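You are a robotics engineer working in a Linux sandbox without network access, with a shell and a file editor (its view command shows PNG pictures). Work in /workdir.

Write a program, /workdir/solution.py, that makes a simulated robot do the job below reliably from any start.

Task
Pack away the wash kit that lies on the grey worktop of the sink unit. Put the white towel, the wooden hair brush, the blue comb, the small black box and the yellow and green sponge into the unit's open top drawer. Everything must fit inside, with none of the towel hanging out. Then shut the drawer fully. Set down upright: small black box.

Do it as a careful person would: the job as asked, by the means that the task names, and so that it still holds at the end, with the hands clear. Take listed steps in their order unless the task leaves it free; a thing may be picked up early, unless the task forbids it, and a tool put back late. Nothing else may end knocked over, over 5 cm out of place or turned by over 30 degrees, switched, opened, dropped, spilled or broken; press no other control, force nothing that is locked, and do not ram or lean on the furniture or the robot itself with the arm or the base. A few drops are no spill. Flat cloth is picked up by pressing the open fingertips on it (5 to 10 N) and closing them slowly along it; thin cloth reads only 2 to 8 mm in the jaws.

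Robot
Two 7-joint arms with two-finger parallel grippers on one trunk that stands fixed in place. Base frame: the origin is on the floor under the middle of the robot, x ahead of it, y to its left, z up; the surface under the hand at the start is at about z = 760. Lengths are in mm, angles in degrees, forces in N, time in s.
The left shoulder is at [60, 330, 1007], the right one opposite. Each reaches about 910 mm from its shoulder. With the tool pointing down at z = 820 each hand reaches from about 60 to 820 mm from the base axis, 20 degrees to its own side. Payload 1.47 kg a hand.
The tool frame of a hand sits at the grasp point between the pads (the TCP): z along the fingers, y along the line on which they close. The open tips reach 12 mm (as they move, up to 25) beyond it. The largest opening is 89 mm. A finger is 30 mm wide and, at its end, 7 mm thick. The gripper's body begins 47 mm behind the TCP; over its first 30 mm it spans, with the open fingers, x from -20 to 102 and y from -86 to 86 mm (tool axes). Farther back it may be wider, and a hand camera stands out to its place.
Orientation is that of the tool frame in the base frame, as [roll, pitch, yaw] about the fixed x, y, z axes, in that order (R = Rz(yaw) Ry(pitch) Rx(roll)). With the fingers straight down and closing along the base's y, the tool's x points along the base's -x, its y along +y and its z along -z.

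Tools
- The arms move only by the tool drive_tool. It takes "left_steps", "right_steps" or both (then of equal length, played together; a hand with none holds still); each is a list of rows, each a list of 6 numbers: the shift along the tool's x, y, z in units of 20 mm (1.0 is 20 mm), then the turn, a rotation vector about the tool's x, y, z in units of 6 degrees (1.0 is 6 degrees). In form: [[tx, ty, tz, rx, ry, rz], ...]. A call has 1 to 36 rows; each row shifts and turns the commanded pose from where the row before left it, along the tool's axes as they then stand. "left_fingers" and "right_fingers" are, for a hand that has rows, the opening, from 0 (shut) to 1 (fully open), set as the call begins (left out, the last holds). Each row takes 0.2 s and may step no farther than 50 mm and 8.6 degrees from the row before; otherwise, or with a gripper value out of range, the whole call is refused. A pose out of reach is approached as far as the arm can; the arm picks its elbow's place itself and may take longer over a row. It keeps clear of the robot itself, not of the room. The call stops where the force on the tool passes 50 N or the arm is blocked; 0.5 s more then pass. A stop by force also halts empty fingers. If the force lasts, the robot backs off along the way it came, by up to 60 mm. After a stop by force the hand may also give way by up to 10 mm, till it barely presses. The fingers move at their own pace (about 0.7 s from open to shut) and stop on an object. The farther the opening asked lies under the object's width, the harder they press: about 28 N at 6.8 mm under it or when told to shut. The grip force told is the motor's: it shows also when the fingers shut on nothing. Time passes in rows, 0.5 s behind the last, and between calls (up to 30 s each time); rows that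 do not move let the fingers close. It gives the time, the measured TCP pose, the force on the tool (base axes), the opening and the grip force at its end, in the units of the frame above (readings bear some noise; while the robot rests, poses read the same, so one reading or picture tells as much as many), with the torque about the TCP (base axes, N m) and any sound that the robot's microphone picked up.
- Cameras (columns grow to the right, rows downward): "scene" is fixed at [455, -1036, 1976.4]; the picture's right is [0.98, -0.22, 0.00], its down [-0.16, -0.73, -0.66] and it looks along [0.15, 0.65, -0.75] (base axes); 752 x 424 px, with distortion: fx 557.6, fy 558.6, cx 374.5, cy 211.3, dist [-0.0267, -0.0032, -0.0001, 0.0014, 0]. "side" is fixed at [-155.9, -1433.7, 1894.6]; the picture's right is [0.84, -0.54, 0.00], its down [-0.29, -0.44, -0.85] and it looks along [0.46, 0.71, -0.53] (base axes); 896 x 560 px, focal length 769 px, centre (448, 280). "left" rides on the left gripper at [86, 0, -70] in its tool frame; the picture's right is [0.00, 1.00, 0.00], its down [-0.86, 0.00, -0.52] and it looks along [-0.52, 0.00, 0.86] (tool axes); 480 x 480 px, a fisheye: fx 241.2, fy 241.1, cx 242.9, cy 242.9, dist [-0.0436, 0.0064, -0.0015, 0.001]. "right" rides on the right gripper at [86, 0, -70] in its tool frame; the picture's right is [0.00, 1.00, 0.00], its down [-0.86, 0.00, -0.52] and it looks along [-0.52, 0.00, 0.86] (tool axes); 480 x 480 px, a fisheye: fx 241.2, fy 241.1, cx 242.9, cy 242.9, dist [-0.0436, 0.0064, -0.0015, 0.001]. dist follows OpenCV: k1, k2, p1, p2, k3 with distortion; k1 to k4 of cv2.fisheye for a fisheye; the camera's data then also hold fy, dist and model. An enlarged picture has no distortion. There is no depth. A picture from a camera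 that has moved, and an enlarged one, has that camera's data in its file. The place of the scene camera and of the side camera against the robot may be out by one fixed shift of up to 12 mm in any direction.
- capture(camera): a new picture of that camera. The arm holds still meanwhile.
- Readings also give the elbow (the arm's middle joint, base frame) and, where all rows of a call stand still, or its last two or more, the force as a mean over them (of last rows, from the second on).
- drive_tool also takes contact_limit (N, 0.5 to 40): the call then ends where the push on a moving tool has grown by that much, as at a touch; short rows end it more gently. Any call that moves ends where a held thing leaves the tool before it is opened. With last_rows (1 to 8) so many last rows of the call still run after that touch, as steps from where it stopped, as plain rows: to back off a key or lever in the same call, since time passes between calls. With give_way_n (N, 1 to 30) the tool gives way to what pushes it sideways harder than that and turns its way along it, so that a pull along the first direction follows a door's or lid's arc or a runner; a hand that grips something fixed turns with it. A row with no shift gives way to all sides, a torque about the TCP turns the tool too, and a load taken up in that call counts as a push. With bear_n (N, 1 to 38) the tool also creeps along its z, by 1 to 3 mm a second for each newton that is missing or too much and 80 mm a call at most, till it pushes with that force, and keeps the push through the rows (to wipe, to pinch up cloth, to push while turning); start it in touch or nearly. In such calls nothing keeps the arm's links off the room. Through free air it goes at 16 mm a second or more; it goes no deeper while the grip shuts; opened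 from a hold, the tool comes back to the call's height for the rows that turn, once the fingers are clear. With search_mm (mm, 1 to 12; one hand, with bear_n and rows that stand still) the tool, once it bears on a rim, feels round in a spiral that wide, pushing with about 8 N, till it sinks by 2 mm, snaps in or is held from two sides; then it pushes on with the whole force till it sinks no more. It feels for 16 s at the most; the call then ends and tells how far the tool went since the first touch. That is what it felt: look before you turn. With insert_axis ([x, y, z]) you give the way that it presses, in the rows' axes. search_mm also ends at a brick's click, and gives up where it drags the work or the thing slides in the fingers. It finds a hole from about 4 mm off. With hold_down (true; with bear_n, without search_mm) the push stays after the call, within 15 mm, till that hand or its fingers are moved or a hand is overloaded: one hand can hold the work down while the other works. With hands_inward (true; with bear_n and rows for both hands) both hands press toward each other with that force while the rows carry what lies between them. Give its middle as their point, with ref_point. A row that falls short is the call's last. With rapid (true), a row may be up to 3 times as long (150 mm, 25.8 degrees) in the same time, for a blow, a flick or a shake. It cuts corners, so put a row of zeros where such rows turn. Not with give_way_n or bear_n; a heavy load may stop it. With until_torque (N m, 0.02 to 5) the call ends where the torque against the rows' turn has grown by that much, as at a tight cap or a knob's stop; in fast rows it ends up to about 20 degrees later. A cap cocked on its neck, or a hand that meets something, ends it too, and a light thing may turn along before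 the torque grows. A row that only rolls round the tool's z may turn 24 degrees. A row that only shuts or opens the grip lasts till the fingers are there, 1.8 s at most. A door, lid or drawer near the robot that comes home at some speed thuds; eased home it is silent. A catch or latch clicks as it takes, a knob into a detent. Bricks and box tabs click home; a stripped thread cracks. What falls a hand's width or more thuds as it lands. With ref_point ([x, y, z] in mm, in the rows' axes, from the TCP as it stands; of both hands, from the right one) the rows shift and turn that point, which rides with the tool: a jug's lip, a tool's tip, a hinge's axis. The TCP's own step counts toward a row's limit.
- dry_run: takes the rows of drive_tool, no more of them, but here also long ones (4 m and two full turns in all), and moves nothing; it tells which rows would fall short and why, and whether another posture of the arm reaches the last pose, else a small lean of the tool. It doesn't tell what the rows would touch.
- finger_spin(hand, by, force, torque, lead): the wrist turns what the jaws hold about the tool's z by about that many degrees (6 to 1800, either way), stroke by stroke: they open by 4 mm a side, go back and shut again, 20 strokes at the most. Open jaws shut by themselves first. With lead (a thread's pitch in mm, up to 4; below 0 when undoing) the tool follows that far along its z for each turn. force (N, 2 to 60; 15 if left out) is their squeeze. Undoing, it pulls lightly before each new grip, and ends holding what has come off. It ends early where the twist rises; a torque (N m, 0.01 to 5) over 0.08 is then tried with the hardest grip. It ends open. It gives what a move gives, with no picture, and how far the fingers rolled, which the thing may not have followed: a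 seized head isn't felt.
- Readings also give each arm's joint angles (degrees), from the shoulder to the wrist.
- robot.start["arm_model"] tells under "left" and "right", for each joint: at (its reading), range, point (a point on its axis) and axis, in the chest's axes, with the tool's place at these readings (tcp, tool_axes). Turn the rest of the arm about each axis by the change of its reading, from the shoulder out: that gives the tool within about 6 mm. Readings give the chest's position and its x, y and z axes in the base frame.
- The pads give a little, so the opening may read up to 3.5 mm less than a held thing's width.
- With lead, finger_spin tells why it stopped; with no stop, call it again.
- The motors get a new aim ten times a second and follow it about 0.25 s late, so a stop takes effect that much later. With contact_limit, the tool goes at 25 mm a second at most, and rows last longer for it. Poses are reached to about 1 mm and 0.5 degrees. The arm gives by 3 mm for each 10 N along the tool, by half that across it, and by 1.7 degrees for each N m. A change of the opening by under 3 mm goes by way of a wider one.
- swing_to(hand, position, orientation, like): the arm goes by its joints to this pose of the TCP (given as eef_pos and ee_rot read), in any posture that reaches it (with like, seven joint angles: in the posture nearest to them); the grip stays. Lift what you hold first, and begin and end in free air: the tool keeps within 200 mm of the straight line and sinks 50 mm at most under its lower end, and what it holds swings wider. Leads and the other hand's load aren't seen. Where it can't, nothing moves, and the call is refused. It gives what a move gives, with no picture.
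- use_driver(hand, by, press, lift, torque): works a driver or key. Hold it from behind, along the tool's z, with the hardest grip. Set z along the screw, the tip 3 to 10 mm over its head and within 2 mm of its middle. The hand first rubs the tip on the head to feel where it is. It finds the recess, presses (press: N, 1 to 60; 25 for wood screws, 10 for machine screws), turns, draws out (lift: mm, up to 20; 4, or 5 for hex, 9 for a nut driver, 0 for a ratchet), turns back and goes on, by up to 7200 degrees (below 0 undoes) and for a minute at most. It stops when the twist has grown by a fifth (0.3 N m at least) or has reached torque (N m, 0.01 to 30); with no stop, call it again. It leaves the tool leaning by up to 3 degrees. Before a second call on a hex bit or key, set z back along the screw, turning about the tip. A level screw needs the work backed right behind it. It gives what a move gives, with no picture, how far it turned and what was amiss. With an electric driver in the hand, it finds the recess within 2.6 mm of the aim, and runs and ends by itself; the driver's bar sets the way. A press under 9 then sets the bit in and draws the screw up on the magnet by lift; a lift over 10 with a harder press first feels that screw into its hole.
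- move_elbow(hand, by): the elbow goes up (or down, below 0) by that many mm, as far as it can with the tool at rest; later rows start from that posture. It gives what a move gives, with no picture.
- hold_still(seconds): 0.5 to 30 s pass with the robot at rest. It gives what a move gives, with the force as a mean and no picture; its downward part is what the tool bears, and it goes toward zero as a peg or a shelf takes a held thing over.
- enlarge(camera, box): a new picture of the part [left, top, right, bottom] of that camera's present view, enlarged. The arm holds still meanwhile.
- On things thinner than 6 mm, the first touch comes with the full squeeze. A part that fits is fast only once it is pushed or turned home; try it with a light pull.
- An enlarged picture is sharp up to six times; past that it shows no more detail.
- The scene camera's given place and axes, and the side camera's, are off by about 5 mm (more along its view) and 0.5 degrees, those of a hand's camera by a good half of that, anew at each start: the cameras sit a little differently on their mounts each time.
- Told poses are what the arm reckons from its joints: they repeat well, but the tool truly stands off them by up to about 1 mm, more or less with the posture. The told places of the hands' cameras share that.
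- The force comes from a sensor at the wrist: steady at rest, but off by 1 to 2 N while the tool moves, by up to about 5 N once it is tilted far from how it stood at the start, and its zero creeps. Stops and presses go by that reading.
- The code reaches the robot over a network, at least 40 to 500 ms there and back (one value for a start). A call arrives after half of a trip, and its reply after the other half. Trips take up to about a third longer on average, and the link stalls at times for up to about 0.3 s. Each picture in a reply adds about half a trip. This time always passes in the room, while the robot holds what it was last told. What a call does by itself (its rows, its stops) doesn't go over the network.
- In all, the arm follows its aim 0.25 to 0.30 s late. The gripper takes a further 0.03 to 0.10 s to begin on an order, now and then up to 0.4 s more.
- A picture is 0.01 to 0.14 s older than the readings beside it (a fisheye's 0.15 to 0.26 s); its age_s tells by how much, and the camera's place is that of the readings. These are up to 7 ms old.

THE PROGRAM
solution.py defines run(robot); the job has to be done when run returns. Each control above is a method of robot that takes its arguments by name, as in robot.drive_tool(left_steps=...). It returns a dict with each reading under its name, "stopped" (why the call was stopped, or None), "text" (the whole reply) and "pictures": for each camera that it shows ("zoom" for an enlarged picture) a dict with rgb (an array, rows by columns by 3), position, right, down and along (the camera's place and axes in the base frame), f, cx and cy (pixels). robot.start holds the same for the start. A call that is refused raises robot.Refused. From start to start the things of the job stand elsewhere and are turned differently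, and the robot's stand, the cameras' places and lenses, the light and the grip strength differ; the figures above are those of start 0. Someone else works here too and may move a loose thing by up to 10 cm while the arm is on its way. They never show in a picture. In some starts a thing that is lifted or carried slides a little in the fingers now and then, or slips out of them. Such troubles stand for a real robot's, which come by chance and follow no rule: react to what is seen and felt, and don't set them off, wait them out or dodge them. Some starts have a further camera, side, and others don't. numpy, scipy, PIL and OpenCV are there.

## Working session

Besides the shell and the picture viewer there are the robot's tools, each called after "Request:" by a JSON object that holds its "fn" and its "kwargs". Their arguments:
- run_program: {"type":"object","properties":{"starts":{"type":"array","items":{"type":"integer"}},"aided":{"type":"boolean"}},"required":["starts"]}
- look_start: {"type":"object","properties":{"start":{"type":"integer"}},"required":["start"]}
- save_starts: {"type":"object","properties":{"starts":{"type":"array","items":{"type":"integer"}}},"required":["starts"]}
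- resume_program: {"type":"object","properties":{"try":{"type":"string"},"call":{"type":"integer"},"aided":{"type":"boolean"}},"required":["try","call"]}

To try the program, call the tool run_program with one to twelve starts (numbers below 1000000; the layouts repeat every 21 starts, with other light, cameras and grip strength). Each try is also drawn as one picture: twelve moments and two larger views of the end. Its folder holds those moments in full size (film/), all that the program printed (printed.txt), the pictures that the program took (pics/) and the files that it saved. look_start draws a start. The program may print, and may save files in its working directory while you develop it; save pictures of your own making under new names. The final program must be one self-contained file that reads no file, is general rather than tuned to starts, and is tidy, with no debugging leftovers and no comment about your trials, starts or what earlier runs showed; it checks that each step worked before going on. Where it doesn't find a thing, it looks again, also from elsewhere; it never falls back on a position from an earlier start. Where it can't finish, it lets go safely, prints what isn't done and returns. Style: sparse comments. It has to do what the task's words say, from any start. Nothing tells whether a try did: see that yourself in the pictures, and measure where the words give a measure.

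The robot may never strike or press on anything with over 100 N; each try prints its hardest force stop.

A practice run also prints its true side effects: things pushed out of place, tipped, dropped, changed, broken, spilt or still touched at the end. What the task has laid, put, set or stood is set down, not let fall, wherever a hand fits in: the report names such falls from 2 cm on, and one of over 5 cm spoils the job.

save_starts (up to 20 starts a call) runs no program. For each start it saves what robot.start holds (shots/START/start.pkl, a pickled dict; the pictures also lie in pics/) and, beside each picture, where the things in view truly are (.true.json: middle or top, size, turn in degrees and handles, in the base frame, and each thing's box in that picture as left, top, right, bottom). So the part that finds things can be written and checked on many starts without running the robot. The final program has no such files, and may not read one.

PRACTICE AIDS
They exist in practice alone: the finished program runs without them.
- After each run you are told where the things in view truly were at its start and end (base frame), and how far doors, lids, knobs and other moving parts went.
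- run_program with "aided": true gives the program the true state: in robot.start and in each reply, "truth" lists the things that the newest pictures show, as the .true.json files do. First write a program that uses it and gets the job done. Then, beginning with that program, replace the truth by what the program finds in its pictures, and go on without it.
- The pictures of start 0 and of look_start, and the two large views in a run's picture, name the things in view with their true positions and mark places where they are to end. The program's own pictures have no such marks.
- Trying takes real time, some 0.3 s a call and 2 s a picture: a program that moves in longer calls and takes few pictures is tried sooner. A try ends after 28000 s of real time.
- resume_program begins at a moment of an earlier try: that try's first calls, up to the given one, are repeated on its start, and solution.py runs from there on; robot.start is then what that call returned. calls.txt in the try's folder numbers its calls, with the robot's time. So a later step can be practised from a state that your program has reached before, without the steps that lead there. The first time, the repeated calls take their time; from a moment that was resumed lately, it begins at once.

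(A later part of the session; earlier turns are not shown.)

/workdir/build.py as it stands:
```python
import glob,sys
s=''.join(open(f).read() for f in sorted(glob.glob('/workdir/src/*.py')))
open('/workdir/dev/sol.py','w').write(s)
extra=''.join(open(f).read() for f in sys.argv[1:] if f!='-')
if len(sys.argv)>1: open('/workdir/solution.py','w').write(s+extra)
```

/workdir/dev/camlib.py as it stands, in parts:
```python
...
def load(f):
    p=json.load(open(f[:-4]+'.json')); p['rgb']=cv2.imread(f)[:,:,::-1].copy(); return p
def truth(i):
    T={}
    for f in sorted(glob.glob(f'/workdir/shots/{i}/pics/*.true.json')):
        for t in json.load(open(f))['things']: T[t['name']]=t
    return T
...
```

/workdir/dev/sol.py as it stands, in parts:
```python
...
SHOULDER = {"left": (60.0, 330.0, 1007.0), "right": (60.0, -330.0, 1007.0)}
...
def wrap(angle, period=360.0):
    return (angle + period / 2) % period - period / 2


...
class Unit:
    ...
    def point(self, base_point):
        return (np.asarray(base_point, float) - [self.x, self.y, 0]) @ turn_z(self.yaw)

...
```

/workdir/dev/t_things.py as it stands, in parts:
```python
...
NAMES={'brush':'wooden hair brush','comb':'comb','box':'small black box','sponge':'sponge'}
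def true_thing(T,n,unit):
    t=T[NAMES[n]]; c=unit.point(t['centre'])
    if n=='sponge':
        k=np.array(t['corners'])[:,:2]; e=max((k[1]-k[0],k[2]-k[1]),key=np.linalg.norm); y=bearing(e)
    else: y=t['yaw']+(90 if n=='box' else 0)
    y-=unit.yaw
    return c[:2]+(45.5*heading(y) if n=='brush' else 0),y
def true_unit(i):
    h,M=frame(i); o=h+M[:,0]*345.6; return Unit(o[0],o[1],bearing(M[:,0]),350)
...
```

```bash
cd /workdir && cat src/45_cloth.py src/50_arms.py; cat solution.py
```

```text
def towel_on_worktop(scene, cell=3.0):
    """Points of the worktop that the towel covers: a bright patch once soft shadows and sheen are taken out."""
    view = scene.view
    grid = plane_grid(np.arange(8, TOP_BACK - 25, cell), np.arange(TOP_RIGHT + 5, SINK_RIM[1] - 5, cell), TOP + 3)
    pixels = view.project(grid)
    shown = view.shows(pixels)
    if shown.mean() < 0.1:
        return np.zeros((0, 2))
    nearest = ndimage.distance_transform_edt(~shown, return_distances=False, return_indices=True)
    light = ndimage.median_filter(view.sample(scene.bright, pixels)[tuple(nearest)], 5)
    slopes = [np.diff(light, axis=k, append=np.take(light, [-1], k)) for k in (0, 1)]
    sharp = np.hypot(*[ndimage.gaussian_filter(s, 1.0) for s in slopes]) > 0.025
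    sharp = ndimage.binary_dilation(sharp, iterations=1)
    source = sum(np.diff(s * sharp, axis=k, prepend=0) for k, s in enumerate(slopes))
    waves = [2 * np.cos(np.pi * np.arange(n) / n) - 2 for n in light.shape]
    albedo = fft.idctn(fft.dctn(source) / (waves[0][:, None] + waves[1] - 1e-5))
    albedo -= np.percentile(albedo[shown], 40)
    mask = ndimage.binary_opening((albedo > 0.15) & shown & (view.sample(scene.tint, pixels) < 0.15), iterations=2)
    labels, count = ndimage.label(ndimage.binary_fill_holes(ndimage.binary_closing(mask, iterations=2)))
    if not count:
        return np.zeros((0, 2))
    patch = labels == 1 + np.argmax(np.bincount(labels.ravel())[1:])
    return grid[patch][:, :2] if patch.sum() * cell ** 2 > 2500 else np.zeros((0, 2))


def towel_in_drawer(scene, cell=1.5):
    """Points of the drawer's floor that the towel covers: the floor itself shows no sharp lines."""
    view, unit = scene.view, scene.unit
    grid = plane_grid(np.arange(INNER_FRONT - unit.pull + 7, 60, cell), np.arange(-WALL_IN + 7, WALL_IN - 6, cell), FLOOR + 2)
    pixels = view.project(grid)
    shown = view.shows(pixels) & ~hidden(view.origin, grid, unit.worktop() + unit.drawer())
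    shown = ndimage.binary_erosion(shown, iterations=6, border_value=1)
    light = view.sample(ndimage.gaussian_filter(view.log, 0.6), pixels)
    slope = np.array([ndimage.gaussian_filter(light, 1.2, order=order) for order in ((1, 0), (0, 1))])
    slope = np.hypot(*[s - ndimage.median_filter(s, 13) for s in slope])
    if not shown.any():
        return np.zeros((0, 2))
    noise = np.percentile(slope[shown], 30)
    labels, count = ndimage.label((slope > max(4 * noise, 0.004)) & shown, np.ones((3, 3)))
    strong = ndimage.sum(slope > max(6 * noise, 0.008), labels, np.arange(count + 1)) >= 10
    lines = strong[labels] & (labels > 0)
    if lines.sum() < 60:
        return np.zeros((0, 2))
    patch = np.zeros(lines.shape, np.uint8)
    cv2.fillConvexPoly(patch, cv2.convexHull(np.int32(np.argwhere(lines)[:, ::-1])), 1)
    return grid[::3, ::3][patch[::3, ::3] > 0][:, :2]


def hand_spheres(width):
    """The gripper as spheres (x, y, z, radius) in tool axes: the fingers, and all the rest."""
    tip, half = tip_reach(width), width / 2
    knuckle = np.array([np.interp(width, [0, 30, 58, OPEN], values) for values in ([45, 60, 70, 79], [-42, -46, -54, -68])])
    fingers, rest = [], []
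    for side in (-1, 1):
        fingers += [(x, side * (half + 3.5), tip - d, 3.5) for x in (-12.5, 0, 12.5) for d in (3.5, 12, 21, 30, 39)]
        fingers += [(0, side * (half + 6), tip - d, 7.5) for d in (14, 22, 30)]
        joint = np.array([half + 7, tip - 45])
        for y, z in [*np.linspace(joint, knuckle, 4), *np.linspace(knuckle, (48, -88), 3)[1:]]:
            rest.append((0, side * y, z, 10))
        rest += [(side * 7, y, -58, 11) for y in (-40, 40)]
        for z, depth in ((-57, 15), (-75, 17), (-95, 20), (-118, 23), (-142, 26)):
            rest += [(side * depth, y, z, 11) for y in (-41, -20, 0, 20, 41)]
    rest += [(0, y, z, 25) for y in (-27, 27) for z in (-85, -110, -135)]
    rest += [(-47, y, z, 10) for y in (-9, 9) for z in (-90, -101, -112)]
    rest += [(93, 0, -82, 19), (70, 0, -101, 8), (52, 0, -113, 8)]
    rest += [(0, 0, z, 42) for z in (-165, -200, -235, -265)] + [(0, 0, -165, 57)]
    return np.array(fingers), np.array(rest)


def block(low, high):
    return (*np.add(low, high) / 2, *np.subtract(high, low) / 2, 0, 0)


def gaps(points, blocks):
    """Distance from each point to the nearest block (centre, half size, yaw, rounding of its upright edges)."""
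    nearest = np.full(points.shape[:-1], 500.0)
    for u, v, z, a, b, c, yaw, radius in blocks:
        local = np.abs((points - [u, v, z]) @ turn_z(yaw)) - [a - radius, b - radius, c]
        x, y, up = np.moveaxis(local, -1, 0)
        flat = np.hypot(np.maximum(x, 0), np.maximum(y, 0)) + np.minimum(np.maximum(x, y), 0) - radius
        nearest = np.minimum(nearest, np.hypot(np.maximum(flat, 0), np.maximum(up, 0)) + np.minimum(np.maximum(flat, up), 0))
    return nearest


def in_space(poses, points):
    poses = np.atleast_2d(poses)
    return poses[:, None, :3] + np.einsum("nij,kj->nki", tool_axes(poses), points[:, :3])


def between(start, end, step, turn):
    """Evenly spaced poses after `start`, up to `end`."""
    change = np.subtract(end, start)
    count = int(max(np.linalg.norm(change[:3]) / step, np.linalg.norm(change[3:]) / turn)) + 1
    return start + np.outer(np.arange(1, count + 1) / count, change)


def along(waypoints, step=18.0, turn=8.0):
    return np.vstack([between(a, b, step, turn) for a, b in zip(waypoints, waypoints[1:])])


def rows_for(poses):
    axes = tool_axes(poses)
    shifts = np.einsum("nji,nj->ni", axes[:-1], np.diff(poses[:, :3], axis=0))
    turns = Rotation.from_matrix(np.swapaxes(axes[:-1], 1, 2) @ axes[1:]).as_rotvec(degrees=True)
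    return np.c_[shifts / 20, turns / 6].tolist()


class Arms:
    """The robot's arms and hand cameras, addressed in the unit's frame."""

    def __init__(self, robot):
        self.robot, self.reading = robot, robot.start
        self.unit, self.aim = None, {}

    def set_unit(self, unit):
        self.unit = unit
        self.aim = {hand: self.measured(hand) for hand in SHOULDER}

    def shoulder(self, hand):
        return self.unit.point(SHOULDER[hand])

    def azimuth(self, hand, place):
        return wrap(bearing(np.asarray(place)[..., :2] - self.shoulder(hand)[:2]) + self.unit.yaw) - self.unit.yaw

    def unwound(self, hand, poses):
        """The same poses with the yaw that twists the wrist least."""
        poses = np.array(poses, float)
        azimuth = self.azimuth(hand, poses)
        poses[..., 3] = azimuth + wrap(poses[..., 3] - azimuth)
        return poses

    def measured(self, hand):
        roll, pitch, yaw = self.reading[hand + "_ee_rot"]
        place = self.unit.point(self.reading[hand + "_eef_pos"])
        twist = self.reading[hand + "_joint angles"][6] * (1 if hand == "left" else -1)
        near = self.azimuth(hand, place) + twist
        return np.r_[place, near + wrap(yaw - self.unit.yaw - near), -pitch, wrap(roll - 180)]

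    def width(self, hand):
        return self.reading[hand + "_gripper_width"]

    def force(self, hand):
        return np.array(self.reading[hand + "_contact_force"]) @ turn_z(self.unit.yaw)

    def wrist(self, hand, poses):
        poses = np.atleast_2d(poses)
        down = tool_axes(poses)[..., 2]
        behind = poses[:, :3] - WRIST_BACK * down
        inward = self.shoulder(hand) - behind
        inward -= down * np.sum(inward * down, 1)[:, None]
        inward /= np.linalg.norm(inward, axis=1)[:, None] + 1e-9
        return behind + WRIST_ASIDE * inward, inward, np.cross(inward, down)

    def stretch(self, hand, poses):
        return np.linalg.norm(self.wrist(hand, poses)[0] - self.shoulder(hand), axis=1)

    def reaches(self, hand, poses, slack=0.0):
        poses = np.atleast_2d(poses)
        stretch, twist = self.stretch(hand, poses), np.abs(poses[:, 3] - self.azimuth(hand, poses))
        return (stretch > REACH_MIN - 4 * slack) & (stretch < REACH_MAX + slack) & (twist < 135 + 12 * slack)

    def forearm(self, hand, poses):
        """Spheres round the wrist and the forearm, with the elbow up."""
        wrist, inward, aside = self.wrist(hand, poses)
        back = self.shoulder(hand) - wrist
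        span = np.linalg.norm(back, axis=1)[:, None]
        back /= span
        up = [0, 0, 1] - back * back[:, 2:]
        up /= np.linalg.norm(up, axis=1)[:, None] + 1e-9
        cosine = ((span ** 2 + 351 ** 2 - 298 ** 2) / (2 * span * 351)).clip(0, 1)
        way = back * cosine + 0.7 * up * np.sqrt(1 - cosine ** 2)
        return np.stack([wrist - 38 * inward, wrist + 40 * aside, wrist - 40 * aside]
                        + [wrist + d * way for d in (0, 70, 140, 210, 280)], 1), 50.0

    def drive(self, hand, rows, width=None, **options):
        if width is not None:
            options[hand + "_fingers"] = float(np.clip(width / OPEN, 0, 1))
        self.reading = self.robot.drive_tool(**{hand + "_steps": rows}, **options)
        return self.reading["stopped"]

    def move(self, hand, waypoints, step=42.0, width=None, **options):
        """Go through the waypoints with a short rest at each; gives the reason for a stop, or None."""
        poses = [self.aim[hand]]
        for waypoint in waypoints:
            poses += [*between(poses[-1], waypoint, step, 7.5), np.array(waypoint, float)]
        stopped = None
        for first in range(0, len(poses) - 1, 36):
            stopped = self.drive(hand, rows_for(np.array(poses[first:first + 37])), width, **options)
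            width = None
            if stopped:
                break
        now = self.measured(hand)
        now[3] = poses[-1][3] + wrap(now[3] - poses[-1][3]) if not stopped else now[3]
        arrived = not stopped and np.all(np.abs(now - poses[-1]) < [2.5, 2.5, 2.5, 1.2, 1.2, 1.2])
        self.aim[hand] = poses[-1] if arrived else now
        return stopped

    def go(self, hand, waypoints, **options):
        """A move through free air, which has to arrive."""
        for _ in range(2):
            stopped = self.move(hand, waypoints, **options)
            miss = np.abs(self.aim[hand] - waypoints[-1])
            if stopped or miss.max() > 25:
                raise Trouble(stopped or "the arm fell short")
            if not miss.any():
                return
            waypoints, options = waypoints[-1:], {}

    def fingers(self, hand, width, rows=1, **options):
        stopped = self.drive(hand, [[0.0] * 6] * rows, width, **options)
        if options:
            self.aim[hand] = self.measured(hand)
        return stopped

    def feasible(self, hand, waypoints):
        poses = np.vstack([self.aim[hand], along([self.aim[hand], *waypoints], 400, 30)])
        try:
            return "short" not in self.robot.dry_run(**{hand + "_steps": rows_for(poses)})["text"]
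        except self.robot.Refused:
            return False

    def picture(self, camera, box=None):
        reply = self.robot.capture(camera=camera) if box is None else self.robot.enlarge(camera=camera, box=box)
        picture = reply["pictures"][camera if box is None else "zoom"]
        return View(picture, camera, self.width(camera)) if camera in SHOULDER else View(picture)
import numpy as np, pickle, time
from scipy.spatial.transform import Rotation as Rot
def pose(r,h):
    return np.array(r[h+'_eef_pos'],float), Rot.from_euler('xyz',r[h+'_ee_rot'],degrees=True).as_matrix()
def tool_R(yaw,tilt=0):
    "tool x along heading yaw; tilt>0 points the fingers toward that heading"
    R=Rot.from_euler('z',yaw,degrees=True).as_matrix()@np.diag([1.,-1,-1])
    return R@Rot.from_euler('y',tilt,degrees=True).as_matrix()
def rows_to(p0,R0,p1,R1,step=40,turn=8):
    rv=Rot.from_matrix(R0.T@R1).as_rotvec()
    n=max(1,int(np.ceil(max(np.linalg.norm(p1-p0)/step,np.degrees(np.linalg.norm(rv))/turn))))
    rows=[];R=R0
    for i in range(n):
        rows.append([float(x) for x in np.r_[R.T@(p1-p0)/n/20,np.degrees(rv)/n/6]])
        R=R@Rot.from_rotvec(rv/n).as_matrix()
    return rows
class B:
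    def __init__(s,robot): s.robot=robot; s.r=robot.start; s.log=[]
    def go(s,h,p,R,step=40,**k):
        rows=rows_to(*pose(s.r,h),np.array(p,float),R,step)
        t=time.time()
        s.r=s.robot.drive_tool(**{h+'_steps':rows},**k)
        print('go',h,np.round(p),'->',s.r[h+'_eef_pos'],s.r[h+'_ee_rot'],s.r[h+'_joint angles'],s.r[h+'_contact_force'],s.r[h+'_gripper_width'],s.r['stopped'],list(s.r.get('pictures',{})),s.r['clock'],round(time.time()-t,1))
        return s.r
    def cap(s,c,box=None):
        t=time.time()
        r=s.robot.capture(camera=c) if box is None else s.robot.enlarge(camera=c,box=box)
        print('cap',c,list(r['pictures']),round(time.time()-t,1))
        s.log.append((c,s.r,r)); return r
def run(robot):
    b=B(robot)
    c=robot.start['pictures']['side']
    def shot(P,w=128):
        m=np.array(P)-c['position']
        x=c['cx']+c['f']*(m@c['right'])/(m@c['along']); y=c['cy']+c['f']*(m@c['down'])/(m@c['along'])
        y=min(y,560-w*.625)
        r=b.cap('side',[int(x-w),int(y-w*.625),int(x+w),int(y+w*.625)])
        print([t for t in r['truth'] if 'towel' in t['name']])
    def still(g,n=2,**k):
        b.r=robot.drive_tool(right_steps=[[0]*6]*n,right_fingers=g,**k); r=b.r
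        print('still',g,r['right_eef_pos'],r['right_gripper_width'],r['right_gripper_force'],r['right_contact_force'],r['stopped'],r['clock'])
    b.go('right',[400,-380,1150],tool_R(90))
    b.go('right',[450,-380,1150],tool_R(0))
    b.go('right',[830,-160,1050],tool_R(10,50))
    b.cap('right')
    b.go('right',[735,-480,990],tool_R(0,10),right_fingers=0.7)
    b.go('right',[735,-480,948],tool_R(0,10))
    b.go('right',[735,-480,925],tool_R(0,10),step=3,contact_limit=3)
    still(0.7,3,bear_n=7)
    for g in (0.55,0.4,0.25,0.1,0): still(g,2,bear_n=7)
    still(0,2)
    b.go('right',[735,-480,1000],tool_R(0,10),step=15)
    shot([800,-480,950]); b.cap('right')
    b.go('right',[700,-440,1270],tool_R(0,10),step=20)
    shot([700,-440,1080],200); b.cap('right')
    b.go('right',[480,-420,1270],tool_R(0,0),step=20)
    b.go('right',[480,-420,1090],tool_R(0,0),step=20)
    shot([480,-420,930],200)
    b.go('right',[420,-420,1000],tool_R(0,0),step=15)
    shot([480,-420,880],160)
    b.go('right',[440,-420,900],tool_R(0,0),step=15)
    shot([480,-420,850],160)
    b.go('right',[460,-420,815],tool_R(0,0),step=15)
    still(0.5)
    b.go('right',[460,-420,950],tool_R(0,0),step=20)
    shot([480,-420,820],128)
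    b.go('right',[400,-380,1000],tool_R(0,31),right_fingers=1)
    b.cap('right')
    b.cap('right',[140,100,340,300])
    pickle.dump(b.log,open('log.pkl','wb'))
```

View /workdir/start0/pics/000_scene.png

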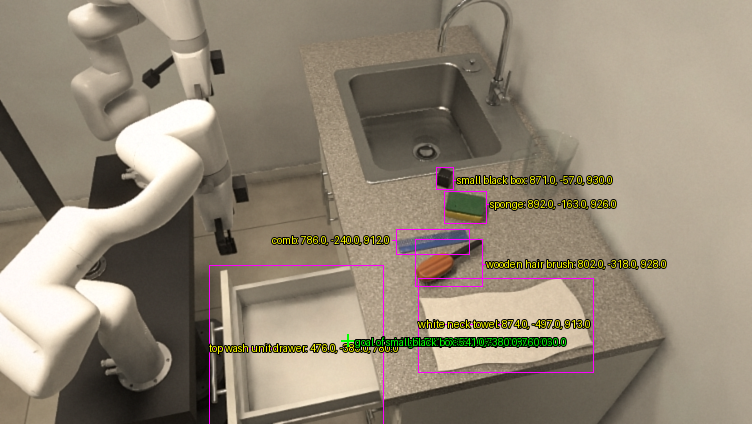

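View /workdir/runs/005_start0/film.png

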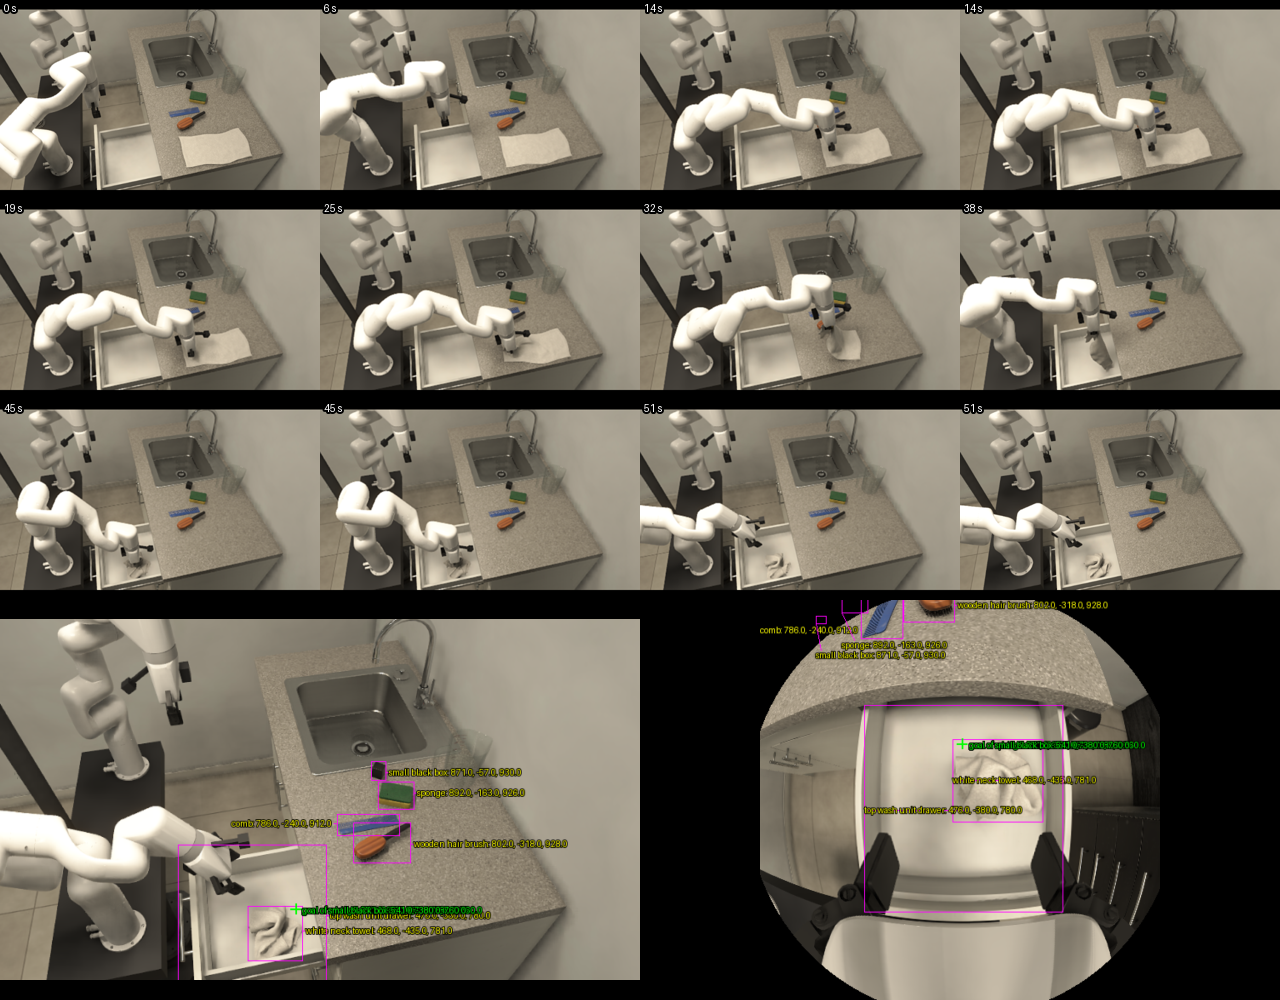

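```bash
cd /workdir && cat dev/camlib.py dev/t_things.py dev/t_unit.py mont.py; ls shots/1 shots/1/pics; cat shots/1/pics/000_scene.true.json
```

```text
import numpy as np, cv2, json, pickle, glob
from scipy.ndimage import map_coordinates, gaussian_filter
class Cam:
    def __init__(s,p):
        s.rgb=np.asarray(p['rgb']); s.o=np.array(p['position'],float)
        s.A=np.array([p['right'],p['down'],p['along']],float)
        s.f=np.array([p['f'],p.get('fy',p['f'])],float); s.c=np.array([p['cx'],p['cy']],float)
        s.model=p.get('model'); s.k=np.array(p.get('dist',[0]*5),float)
    def project(s,P):
        q=(np.asarray(P,float)-s.o)@s.A.T
        x,y,z=q[...,0],q[...,1],q[...,2];k=s.k
        if s.model=='fisheye':
            r=np.hypot(x,y)+1e-9; t=np.arctan2(r,z); t2=t*t
            g=t*(1+t2*(k[0]+t2*(k[1]+t2*(k[2]+t2*k[3]))))/r
            a,b=x*g,y*g; ok=t<1.15
        else:
            zz=np.maximum(z,1); a,b=x/zz,y/zz; r2=a*a+b*b; ok=(z>1)&(r2<1.6)
            if s.model:
                g=1+r2*(k[0]+r2*(k[1]+r2*k[4]))
                a,b=a*g+2*k[2]*a*b+k[3]*(r2+2*a*a),b*g+k[2]*(r2+2*b*b)+2*k[3]*a*b
        px=np.stack([a,b],-1)*s.f+s.c
        h,w=s.rgb.shape[:2]
        return px, ok&(px[...,0]>1)&(px[...,0]<w-2)&(px[...,1]>1)&(px[...,1]<h-2)
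    def ray(s,px):
        n=(np.asarray(px,float)-s.c)/s.f
        n=n.reshape(-1,1,2)
        if s.model=='fisheye': n=cv2.fisheye.undistortPoints(n,np.eye(3),s.k)
        elif s.model: n=cv2.undistortPoints(n,np.eye(3),s.k)
        d=np.c_[n.reshape(-1,2),np.ones(len(n))]@s.A
        return d/np.linalg.norm(d,axis=1)[:,None]
def load(f):
    p=json.load(open(f[:-4]+'.json')); p['rgb']=cv2.imread(f)[:,:,::-1].copy(); return p
def truth(i):
    T={}
    for f in sorted(glob.glob(f'/workdir/shots/{i}/pics/*.true.json')):
        for t in json.load(open(f))['things']: T[t['name']]=t
    return T
def frame(i):
    d=truth(i)['top wash unit drawer']; a=-np.array(d['axis'][:2]); a/=np.linalg.norm(a)
    M=np.array([[a[0],-a[1],0],[a[1],a[0],0],[0,0,1]])
    h=np.array(d['handles'][0][:2]+[0.])
    if abs(a[0]-a[1])<.01: h=np.array([360.7,-176.8,0]) if abs(h[0]-361)<1 else h
    return h,M
def tri(cams,pxs):
    A=np.zeros((3,3));b=np.zeros(3)
    for c,p in zip(cams,pxs):
        d=c.ray([p])[0]; N=np.eye(3)-np.outer(d,d); A+=N;b+=N@c.o
    return np.linalg.solve(A,b)
from sol import *
import pickle,time,sys
from camlib import frame,truth,load
sys.path.append('..'); from mont import mont
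NAMES={'brush':'wooden hair brush','comb':'comb','box':'small black box','sponge':'sponge'}
def true_thing(T,n,unit):
    t=T[NAMES[n]]; c=unit.point(t['centre'])
    if n=='sponge':
        k=np.array(t['corners'])[:,:2]; e=max((k[1]-k[0],k[2]-k[1]),key=np.linalg.norm); y=bearing(e)
    else: y=t['yaw']+(90 if n=='box' else 0)
    y-=unit.yaw
    return c[:2]+(45.5*heading(y) if n=='brush' else 0),y
def true_unit(i):
    h,M=frame(i); o=h+M[:,0]*345.6; return Unit(o[0],o[1],bearing(M[:,0]),350)
if __name__=='__main__':
  ims=[]
  for i in range(int(sys.argv[1]),int(sys.argv[2])):
    s=pickle.load(open(f'../shots/{i}/start.pkl','rb')); U=true_unit(i); T=truth(i); S=[]
    for c,p in s['pictures'].items():
        t=time.time(); sc=Colours(View(p,c if c in SHOULDER else None).placed(U),U); S.append(sc); F=[]; o=f'{i} {c:5s}'
        for n in NAMES:
            f=sc.find(n,F); P,y=true_thing(T,n,U)
            if f: F.append(f); o+=' | %s %3.0f %3.0f y%4.0f e%.1f%s'%(n,*(f.place-P),wrap(f.yaw-y,360 if n=='brush' else 180),f.error,' ' if f.upright else '!')
            else: o+=f' | {n} '+'-'*19
        w=towel_on_worktop(sc); print(o,'| towel',len(w)*9//1000,np.round(w.mean(0)) if len(w) else '')
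    print('   jug',find_jug(S),find_jug(S[:1]))
from sol import *
import pickle,time,sys
from camlib import frame
for i in range(int(sys.argv[1]),int(sys.argv[2])):
    s=pickle.load(open(f'../shots/{i}/start.pkl','rb')); h,M=frame(i); o=h+M[:,0]*345.6; yaw=bearing(M[:,0])
    t=time.time()
    V=[View(p,c if c in SHOULDER else None) for c,p in s['pictures'].items() if c!='side' or i%2]
    G=unit_guesses(V); t1=time.time()-t
    H=[v for v in V if v.hand]
    F=[fit_unit(H,g) for g in G[:3]]
    print(i,'%.1f %.1f'%(t1,time.time()-t),'guess',np.round([G[0].x-o[0],G[0].y-o[1],G[0].yaw-yaw]),[(np.round([u.x-o[0],u.y-o[1],u.yaw-yaw,u.pull],1).tolist(),a,round(f,2)) for u,a,f in F],flush=True)
import cv2,numpy as np,sys
def mont(files,out,cols=3,w=None):
    ims=[cv2.imread(f) if isinstance(f,str) else f for f in files]
    if w: ims=[cv2.resize(i,(w,int(i.shape[0]*w/i.shape[1])),interpolation=cv2.INTER_AREA if w<i.shape[1] else cv2.INTER_CUBIC) for i in ims]
    H=max(i.shape[0] for i in ims);W=max(i.shape[1] for i in ims)
    rows=(len(ims)+cols-1)//cols
    M=np.zeros((rows*H,cols*W,3),np.uint8)
    for k,i in enumerate(ims):
        i=i.copy()
        if isinstance(files[k],str): cv2.putText(i,files[k].split('/')[-1][:-4],(3,14),0,0.5,(0,0,255),1)
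        M[k//cols*H:k//cols*H+i.shape[0],k%cols*W:k%cols*W+i.shape[1]]=i
    cv2.imwrite(out,M)
if __name__=='__main__':
    mont(sys.argv[4:],sys.argv[1],int(sys.argv[2]),int(sys.argv[3]) or None)
shots/1:
pics
start.pkl

shots/1/pics:
000_left.json
000_left.png
000_left.true.json
000_right.json
000_right.png
000_right.true.json
000_scene.json
000_scene.png
000_scene.true.json
000_side.json
000_side.png
000_side.true.json
{"time_s": 0.0, "things": [{"name": "white neck towel", "centre": [898.0, 196.0, 913.0], "corners": [[1072.0, 246.0, 920.0], [954.0, 374.0, 913.0], [708.0, 151.0, 920.0], [826.0, 22.0, 913.0]], "top_z": 921.0, "own_corners": [[708.0, 151.0, 920.0], [826.0, 22.0, 913.0], [1072.0, 246.0, 920.0], [954.0, 374.0, 913.0]], "lies_open": 1.0, "box": [437, 227, 630, 349]}, {"name": "top wash unit drawer inside", "top": [581.0, 43.0, 760.0], "size": [310.0, 486.0], "yaw": -45.0}, {"name": "wooden hair brush", "centre": [808.0, 407.0, 928.0], "size": [183.0, 50.0, 37.0], "yaw": 64.0, "tilt": 0, "foot_top_z": [910.0, 947.0], "box": [480, 174, 532, 219]}, {"name": "comb", "centre": [555.0, 353.0, 912.0], "size": [175.0, 40.0, 4.0], "yaw": -111.0, "tilt": 0, "foot_top_z": [910.0, 914.0], "box": [364, 174, 421, 219]}, {"name": "sponge", "centre": [601.0, 177.0, 926.0], "corners": [[598.0, 123.0, 913.0], [652.0, 195.0, 913.0], [604.0, 231.0, 927.0], [550.0, 159.0, 939.0]], "top_z": 942.0, "box": [364, 227, 416, 273]}, {"name": "small black box", "centre": [715.0, 483.0, 930.0], "size": [30.0, 34.0, 40.0], "yaw": 0.0, "tilt": 0, "foot_top_z": [910.0, 950.0], "box": [463, 160, 479, 183]}, {"name": "top wash unit drawer", "centre": [535.0, -2.0, 780.0], "handles": [[361.0, -177.0, 796.0]], "moves": "slides", "axis": [-0.71, -0.71, 0.0], "now": 350.0, "shut_open": [0.0, 475.0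], "box": [195, 260, 432, 432]}]}
```

```bash
cd /workdir && python3 build.py && cd dev && cat > lay.py <<'EOF'
from sol import *
import pickle
from camlib import truth
from t_things import true_unit,true_thing,NAMES
for i in range(21):
    U=true_unit(i);T=truth(i); s=pickle.load(open(f'../shots/{i}/start.pkl','rb'))
    o=f"{i:2d} yaw{U.yaw:3.0f} L{np.round(U.point(SHOULDER['left'])[:2]).astype(int)} R{np.round(U.point(SHOULDER['right'])[:2]).astype(int)}"
    for n in NAMES:
        P,y=true_thing(T,n,U); o+=' %s(%3.0f,%4.0f,%4.0f)'%(n,*P,wrap(y,360 if n=='brush' else 180))
    t=T['white neck towel']; c=np.array([U.point(p) for p in t['corners']])
    o+=' tw u%.0f-%.0f v%.0f..%.0f'%(c[:,0].min(),c[:,0].max(),c[:,1].min(),c[:,1].max())
    print(o, np.round(s['left_eef_pos']).astype(int),np.round(s['right_eef_pos']).astype(int))
EOF
python3 lay.py; cat ../runs/005_start0/printed.txt | cut -c1-260 | head -50
```

```text
 0 yaw -0 L[-516  710] R[-516   50] brush(184,  46,-159) comb(210, 140,   0) box(295, 323, -38) sponge(316, 217, -27) tw u123-463 v-205..-14 [ 320  -20 1235] [ 336 -318 1165]
 1 yaw 45 L[-200  571] R[-667  104] brush(427, 111,  19) comb(166, 237,  24) box(371, 216,  45) sponge( 74,  80,   8) tw u124-463 v-204..-14 [ 289  264 1212] [ 319  -33 1234]
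 2 yaw 45 L[-200  571] R[-667  104] brush(254,  39,-171) comb( 82, 106,  52) box(217, 311,  27) sponge(316, 177, -80) tw u124-463 v-204..-14 [ 362  288 1127] [ 318  -35 1136]
 3 yaw 90 L[-296  420] R[-956  420] brush(260,  49, -13) comb(262, 185,   3) box( 56, 271,  58) sponge(181, 291, -33) tw u123-463 v-204..-14 [ 412  459 1172] [ 392    8 1157]
 4 yaw 45 L[-200  571] R[-667  104] brush(359,  53,-117) comb( 61,  47, -80) box(330, 275,  63) sponge(186, 237,  42) tw u124-463 v-204..-14 [ 314  233 1165] [ 390  -20 1180]
 5 yaw 45 L[-200  571] R[-667  104] brush( 53, -71,  94) comb(272,  91, -52) box(130,  84, -67) sponge(129, 313,  32) tw u124-463 v-204..-14 [ 332  207 1228] [ 379  -99 1227]
 6 yaw 45 L[-200  571] R[-667  104] brush( 88,-111, -79) comb(166, 182, -44) box(410, 125, -68) sponge(164, 315, -10) tw u124-463 v-204..-14 [ 339  315 1136] [ 318  -40 1166]
 7 yaw 45 L[-200  571] R[-667  104] brush(314,  63, -16) comb( 72, 159, -26) box(260, 237, -12) sponge( 55, 283, -27) tw u124-463 v-204..-14 [ 381  262 1155] [ 392   -9 1188]
 8 yaw 45 L[-200  571] R[-667  104] brush(193, 106, 150) comb(205, 239, -46) box(386, 123,  58) sponge( 71,  81,  12) tw u124-463 v-204..-14 [ 321  224 1197] [ 383  -83 1170]
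 9 yaw 45 L[-200  571] R[-667  104] brush( 98,  50,-180) comb(107, 147,  27) box(166, 316, -52) sponge( 49, 305,  63) tw u124-463 v-204..-14 [ 370  278 1142] [ 385  -68 1173]
10 yaw 45 L[-200  571] R[-667  104] brush(149,  87,  26) comb(109, 229,  89) box(295, 336,  79) sponge(292, 170,   5) tw u124-463 v-204..-14 [ 327  327 1219] [ 320   -4 1231]
11 yaw 45 L[-200  571] R[-667  104] brush( 99,  34,-160) comb(144, 162, -15) box(294, 255, -46) sponge( 69, 274, -77) tw u124-463 v-204..-14 [ 317  230 1193] [ 312  -70 1235]
12 yaw -0 L[-516  710] R[-516   50] brush( 72, -31,  85) comb(143, 145, -15) box(307,  50,  79) sponge( 93, 255,  20) tw u123-463 v-205..-14 [ 320  -10 1200] [ 411 -466 1194]
13 yaw -0 L[-566  710] R[-566   50] brush( 64,  78,  88) comb(193, 182,  -9) box(246,  14, -50) sponge(104, 309,  32) tw u123-463 v-205..-14 [ 320    2 1212] [ 340 -314 1134]
14 yaw 45 L[-200  571] R[-667  104] brush(240, 138,  90) comb( 99, 140, -15) box(200, 334, -55) sponge( 55, 275,  27) tw u124-463 v-204..-14 [ 316  231 1167] [ 386  -66 1209]
15 yaw 45 L[-200  571] R[-667  104] brush(269, 107,-169) comb( 50, -10,  66) box(186,  60, -10) sponge(175, 312,  36) tw u124-463 v-204..-14 [ 326  216 1217] [ 380  -93 1217]
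16 yaw 45 L[-200  571] R[-667  104] brush(280, 119, 126) comb( 49, -23, -78) box(157, 117,   7) sponge( 58, 293,  45) tw u124-463 v-204..-14 [ 326  218 1156] [ 379  -98 1170]
17 yaw 45 L[-200  571] R[-667  104] brush(272,  54,   8) comb(150, 170,  -3) box(389, 138, -57) sponge(224, 304,   3) tw u124-463 v-204..-14 [ 332  322 1139] [ 319  -31 1165]
18 yaw 45 L[-200  571] R[-667  104] brush(104,  48,-148) comb(343, 155,  -6) box(161, 225,  32) sponge( 80, 251, -87) tw u124-463 v-204..-14 [ 324  220 1173] [ 319  -32 1158]
19 yaw -0 L[-566  710] R[-566   50] brush(104,  50,-180) comb( 87, 140,   0) box(201, 286,  80) sponge( 76, 267, -46) tw u123-463 v-204..-14 [ 320  -16 1235] [ 286 -268 1232]
20 yaw 45 L[-200  571] R[-667  104] brush(183,  44,-173) comb( 67, 140,   0) box(195, 309,  23) sponge( 72, 278, -22) tw u124-463 v-204..-14 [ 300  251 1181] [ 391  -17 1152]
go right [ 400 -380 1150] -> [400.6, -380.5, 1150.8] [-179.8, 0.1, 89.8] [44.5, -31.4, -35.4, 108.5, -17.8, 97.8, -79.0] [0.1, -0.2, 0.1] 88.8 None [] 3.1 4.5
go right [ 450 -380 1150] -> [450.2, -379.0, 1149.5] [180.0, -0.1, 0.2] [27.6, -16.8, -27.9, 101.7, -7.8, 93.0, 0.1] [-0.2, 0.1, -0.2] 88.8 None [] 6.2 4.2
go right [ 830 -160 1050] -> [829.5, -160.8, 1051.5] [-179.9, -50.2, 10.0] [26.9, 35.0, -18.2, 80.2, 18.9, 16.6, -9.1] [-0.4, 0.7, -0.3] 88.8 None [] 10.1 6.2
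cap right ['right'] 1.6
go right [ 735 -480  990] -> [734.7, -478.4, 989.3] [-179.9, -10.1, 0.0] [-1.0, 39.8, -20.8, 61.7, 16.9, 71.2, -20.3] [-0.2, 0.3, 0.1] 62.0 None [] 13.6 4.4
go right [ 735 -480  948] -> [734.5, -480.7, 948.1] [-179.9, -10.1, 0.0] [-0.5, 40.1, -20.3, 67.9, 17.3, 64.7, -21.4] [-0.3, 0.1, 0.1] 62.0 None [] 15.5 3.5
go right [ 735 -480  925] -> [735.5, -480.8, 936.4] [-179.9, -10.1, 0.0] [1.0, 41.2, -22.6, 68.7, 19.4, 63.6, -22.5] [-0.5, 0.1, 1.7] 62.0 stopped in row 7 (right hand): the force on the tool changed by as much as was asked; the commanded pose now lies on the 
still 0.7 [735.8, -480.8, 935.6] 62.4 0.6 [-1.6, 0.5, 5.3] None 18.8
still 0.55 [736.9, -480.4, 937.9] 48.4 1.4 [0.2, -0.5, 7.1] None 20.3
still 0.4 [737.1, -479.9, 939.1] 36.0 1.4 [-0.1, 0.7, 7.2] None 21.8
still 0.25 [737.0, -480.3, 939.9] 20.8 0.5 [0.3, 0.8, 7.1] None 23.3
still 0.1 [736.7, -480.7, 939.8] 9.2 6.2 [-0.2, 0.3, 6.8] None 24.8
still 0 [736.8, -480.5, 939.7] 5.6 19.8 [-0.2, 0.3, 6.8] None 26.1
still 0 [736.8, -480.4, 939.7] 5.6 19.3 [-0.1, 0.4, 6.9] None 27.1
go right [ 735 -480 1000] -> [734.5, -479.8, 992.4] [-179.8, -9.3, 0.2] [-0.8, 41.1, -22.3, 59.0, 18.1, 73.6, -20.9] [-0.3, -0.1, -0.3] 5.2 None [] 28.9 10.2
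cap side ['zoom'] 2.0
[{'name': 'white neck towel', 'centre': [857.0, -493.0, 927.0], 'corners': [[693.0, -495.0, 913.0], [1002.0, -585.0, 921.0], [1019.0, -412.0, 913.0], [701.0, -452.0, 918.0]], 'top_z': 989.0, 'own_corners': [[701.0, -452.0, 918.0], [693.0, -495.0, 913.0], [1002
cap right ['right'] 2.7
go right [ 700 -440 1270] -> [717.7, -461.7, 1114.4] [179.7, -9.9, -0.1] [-8.1, 50.3, -19.5, 20.5, 18.3, 100.5, -14.6] [-0.2, 0.5, -0.3] 5.2 None [] 31.5 13.4
cap side ['zoom'] 3.1
[{'name': 'white neck towel', 'centre': [782.0, -470.0, 991.0], 'corners': [[871.0, -567.0, 921.0], [913.0, -399.0, 913.0], [725.0, -410.0, 1057.0], [722.0, -535.0, 983.0]], 'top_z': 1109.0, 'own_corners': [[682.0, -446.0, 1035.0], [686.0, -467.0, 1023.0], [87
cap right ['right'] 2.6
go right [ 480 -420 1270] -> [479.6, -420.1, 1269.6] [179.9, -0.1, 0.2] [4.6, 6.0, -19.3, 57.7, 2.1, 116.6, -13.8] [-0.1, 0.6, -0.1] 5.2 None [] 35.7 22.1
go right [ 480 -420 1090] -> [479.8, -420.4, 1089.5] [179.9, -0.1, 0.1] [6.2, -9.9, -16.4, 107.0, -2.9, 82.4, -9.7] [0.2, 0.5, -0.1] 5.2 None [] 38.2 15.9
cap side ['zoom'] 2.9
[{'name': 'white neck towel', 'centre': [499.0, -423.0, 946.0], 'corners': [[455.0, -472.0, 919.0], [556.0, -452.0, 794.0], [478.0, -363.0, 997.0], [431.0, -403.0, 1019.0]], 'top_z': 1089.0, 'own_corners': [[431.0, -403.0, 1019.0], [435.0, -425.0, 1004.0], [51
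go right [ 420 -420 1000] -> [419.1, -418.9, 1000.2] [-180.0, 0.0, 0.1] [4.4, -21.4, -16.0, 131.8, -6.2, 68.9, -8.4] [-0.2, 0.4, -0.2] 5.2 None [] 40.8 11.1
cap side ['zoom'] 1.9
[{'name': 'white neck towel', 'centre': [450.0, -429.0, 865.0], 'corners': [[522.0, -485.0, 767.0], [545.0, -435.0, 763.0], [423.0, -363.0, 939.0], [375.0, -423.0, 915.0]], 'top_z': 1000.0, 'own_corners': [[370.0, -401.0, 930.0], [375.0, -423.0, 915.0], [522.0
go right [ 440 -420  900] -> [440.2, -420.0, 899.4] [179.9, 0.0, 0.1] [4.7, -10.4, -17.7, 139.5, -4.1, 50.5, -10.1] [-0.1, 0.4, 0.1] 5.2 None [] 43.1 11.5
cap side ['zoom'] 1.9
[{'name': 'white neck towel', 'centre': [460.0, -431.0, 801.0], 'corners': [[425.0, -514.0, 764.0], [542.0, -446.0, 764.0], [474.0, -351.0, 802.0], [392.0, -400.0, 830.0]], 'top_z': 899.0, 'own_corners': [[392.0, -400.0, 830.0], [396.0, -423.0, 814.0], [522.0,
go right [ 460 -420  815] -> [459.9, -420.0, 815.9] [-179.6, 0.0, -0.4] [5.2, 3.9, -17.9, 140.6, 2.7, 35.8, -14.5] [0.5, 0.1, 1.6] 5.2 None [] 45.4 10.3
still 0.5 [459.7, -419.9, 814.9] 44.4 0.0 [-0.1, 0.3, 0.1] None 46.9
go right [ 460 -420  950] -> [459.7, -419.8, 949.8] [179.9, 0.2, 0.1] [4.8, -10.6, -16.6, 130.7, -3.6, 59.6, -9.8] [0.1, 0.1, 0.0] 44.4 None [] 48.9 9.9
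cap side ['zoom'] 1.6
[{'name': 'white neck towel', 'centre': [468.0, -435.0, 781.0], 'corners': [[426.0, -519.0, 765.0], [543.0, -448.0, 766.0], [513.0, -368.0, 768.0], [402.0, -405.0, 765.0]], 'top_z': 826.0, 'own_corners': [[402.0, -405.0, 765.0], [411.0, -413.0, 765.0], [522.0,
go right [ 400 -380 1000] -> [400.5, -380.1, 1000.3] [179.9, -31.1, 0.1] [2.6, -51.8, -13.6, 163.1, -10.2, 37.2, -2.5] [-0.2, 0.9, -0.2] 88.8 None [] 50.6 2.3
cap right ['right'] 2.0
cap right ['zoom'] 1.0
```

```bash
cd /workdir && python3 mont.py pics/lay.png 3 500 shots/{1,2,3,5,6,12,13,15,19}/pics/000_scene.png; python3 -c "
import pickle,pprint
s=pickle.load(open('shots/1/start.pkl','rb'))
pprint.pprint(s['arm_model'],width=200,compact=True); print([k for k in s])"
```

```text
{'left': {'at': [63.0, -42.9, -21.2, 106.87, -15.54, 113.29, -139.15],
          'axis': [[0.0, 0.0, -1.0], [0.891, 0.454, 0.0], [0.3091, -0.6065, -0.7326], [0.7104, 0.6594, -0.2462], [-0.6948, 0.6012, -0.3947], [0.6544, 0.7562, -0.0001], [0.0006, -0.0004, 1.0]],
          'point': [[60.0, 330.0, 0.0], [60.0, 330.0, 0.0], [-30.6, 507.7, 214.6], [2.6, 484.4, 248.0], [231.9, 313.5, 451.7], [231.9, 313.5, 451.7], [289.3, 263.8, 354.7]],
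          'range': [[-175.0, 175.0], [-116.0, 118.0], [-175.0, 175.0], [-3.0, 181.0], [-175.0, 175.0], [-95.0, 178.0], [-175.0, 175.0]],
          'slides': [False, False, False, False, False, False, False],
          'tcp': [289.2, 263.8, 204.9],
          'tool_axes': [[-1.0, 0.0004, 0.0006], [0.0004, 1.0, 0.0004], [-0.0006, 0.0004, -1.0]]},
 'right': {'at': [44.22, -7.35, 4.08, 79.82, 0.57, 107.5, -131.52],
           'axis': [[0.0, 0.0, 1.0], [-0.6974, 0.7167, 0.0], [-0.0916, -0.0892, 0.9918], [-0.7462, 0.6656, -0.0091], [0.6328, 0.7135, 0.3008], [-0.7482, 0.6634, 0.0004], [-0.0003, 0.0003, -1.0]],
           'point': [[60.0, -330.0, 0.0], [60.0, -330.0, 0.0], [33.2, -356.1, 290.6], [67.8, -317.2, 297.3], [268.5, -89.8, 474.2], [268.5, -89.8, 474.2], [318.9, -32.9, 377.2]],
           'range': [[-175.0, 175.0], [-116.0, 118.0], [-175.0, 175.0], [-3.0, 181.0], [-175.0, 175.0], [-95.0, 178.0], [-175.0, 175.0]],
           'slides': [False, False, False, False, False, False, False],
           'tcp': [318.8, -32.9, 227.4],
           'tool_axes': [[-1.0, 0.0007, 0.0003], [0.0007, 1.0, 0.0003], [-0.0003, 0.0003, -1.0]]}}
['stopped', 'text', 'clock', 'left_eef_pos', 'left_ee_rot', 'left_contact_force', 'left_ft_torque', 'left_gripper_width', 'left_gripper_force', 'left_joint angles', 'left_elbow', 'right_eef_pos', 'right_ee_rot', 'right_contact_force', 'right_ft_torque', 'right_gripper_width', 'right_gripper_force', 'right_joint angles', 'right_elbow', 'chest position', 'chest axes', 'pictures', 'arm_model']
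```

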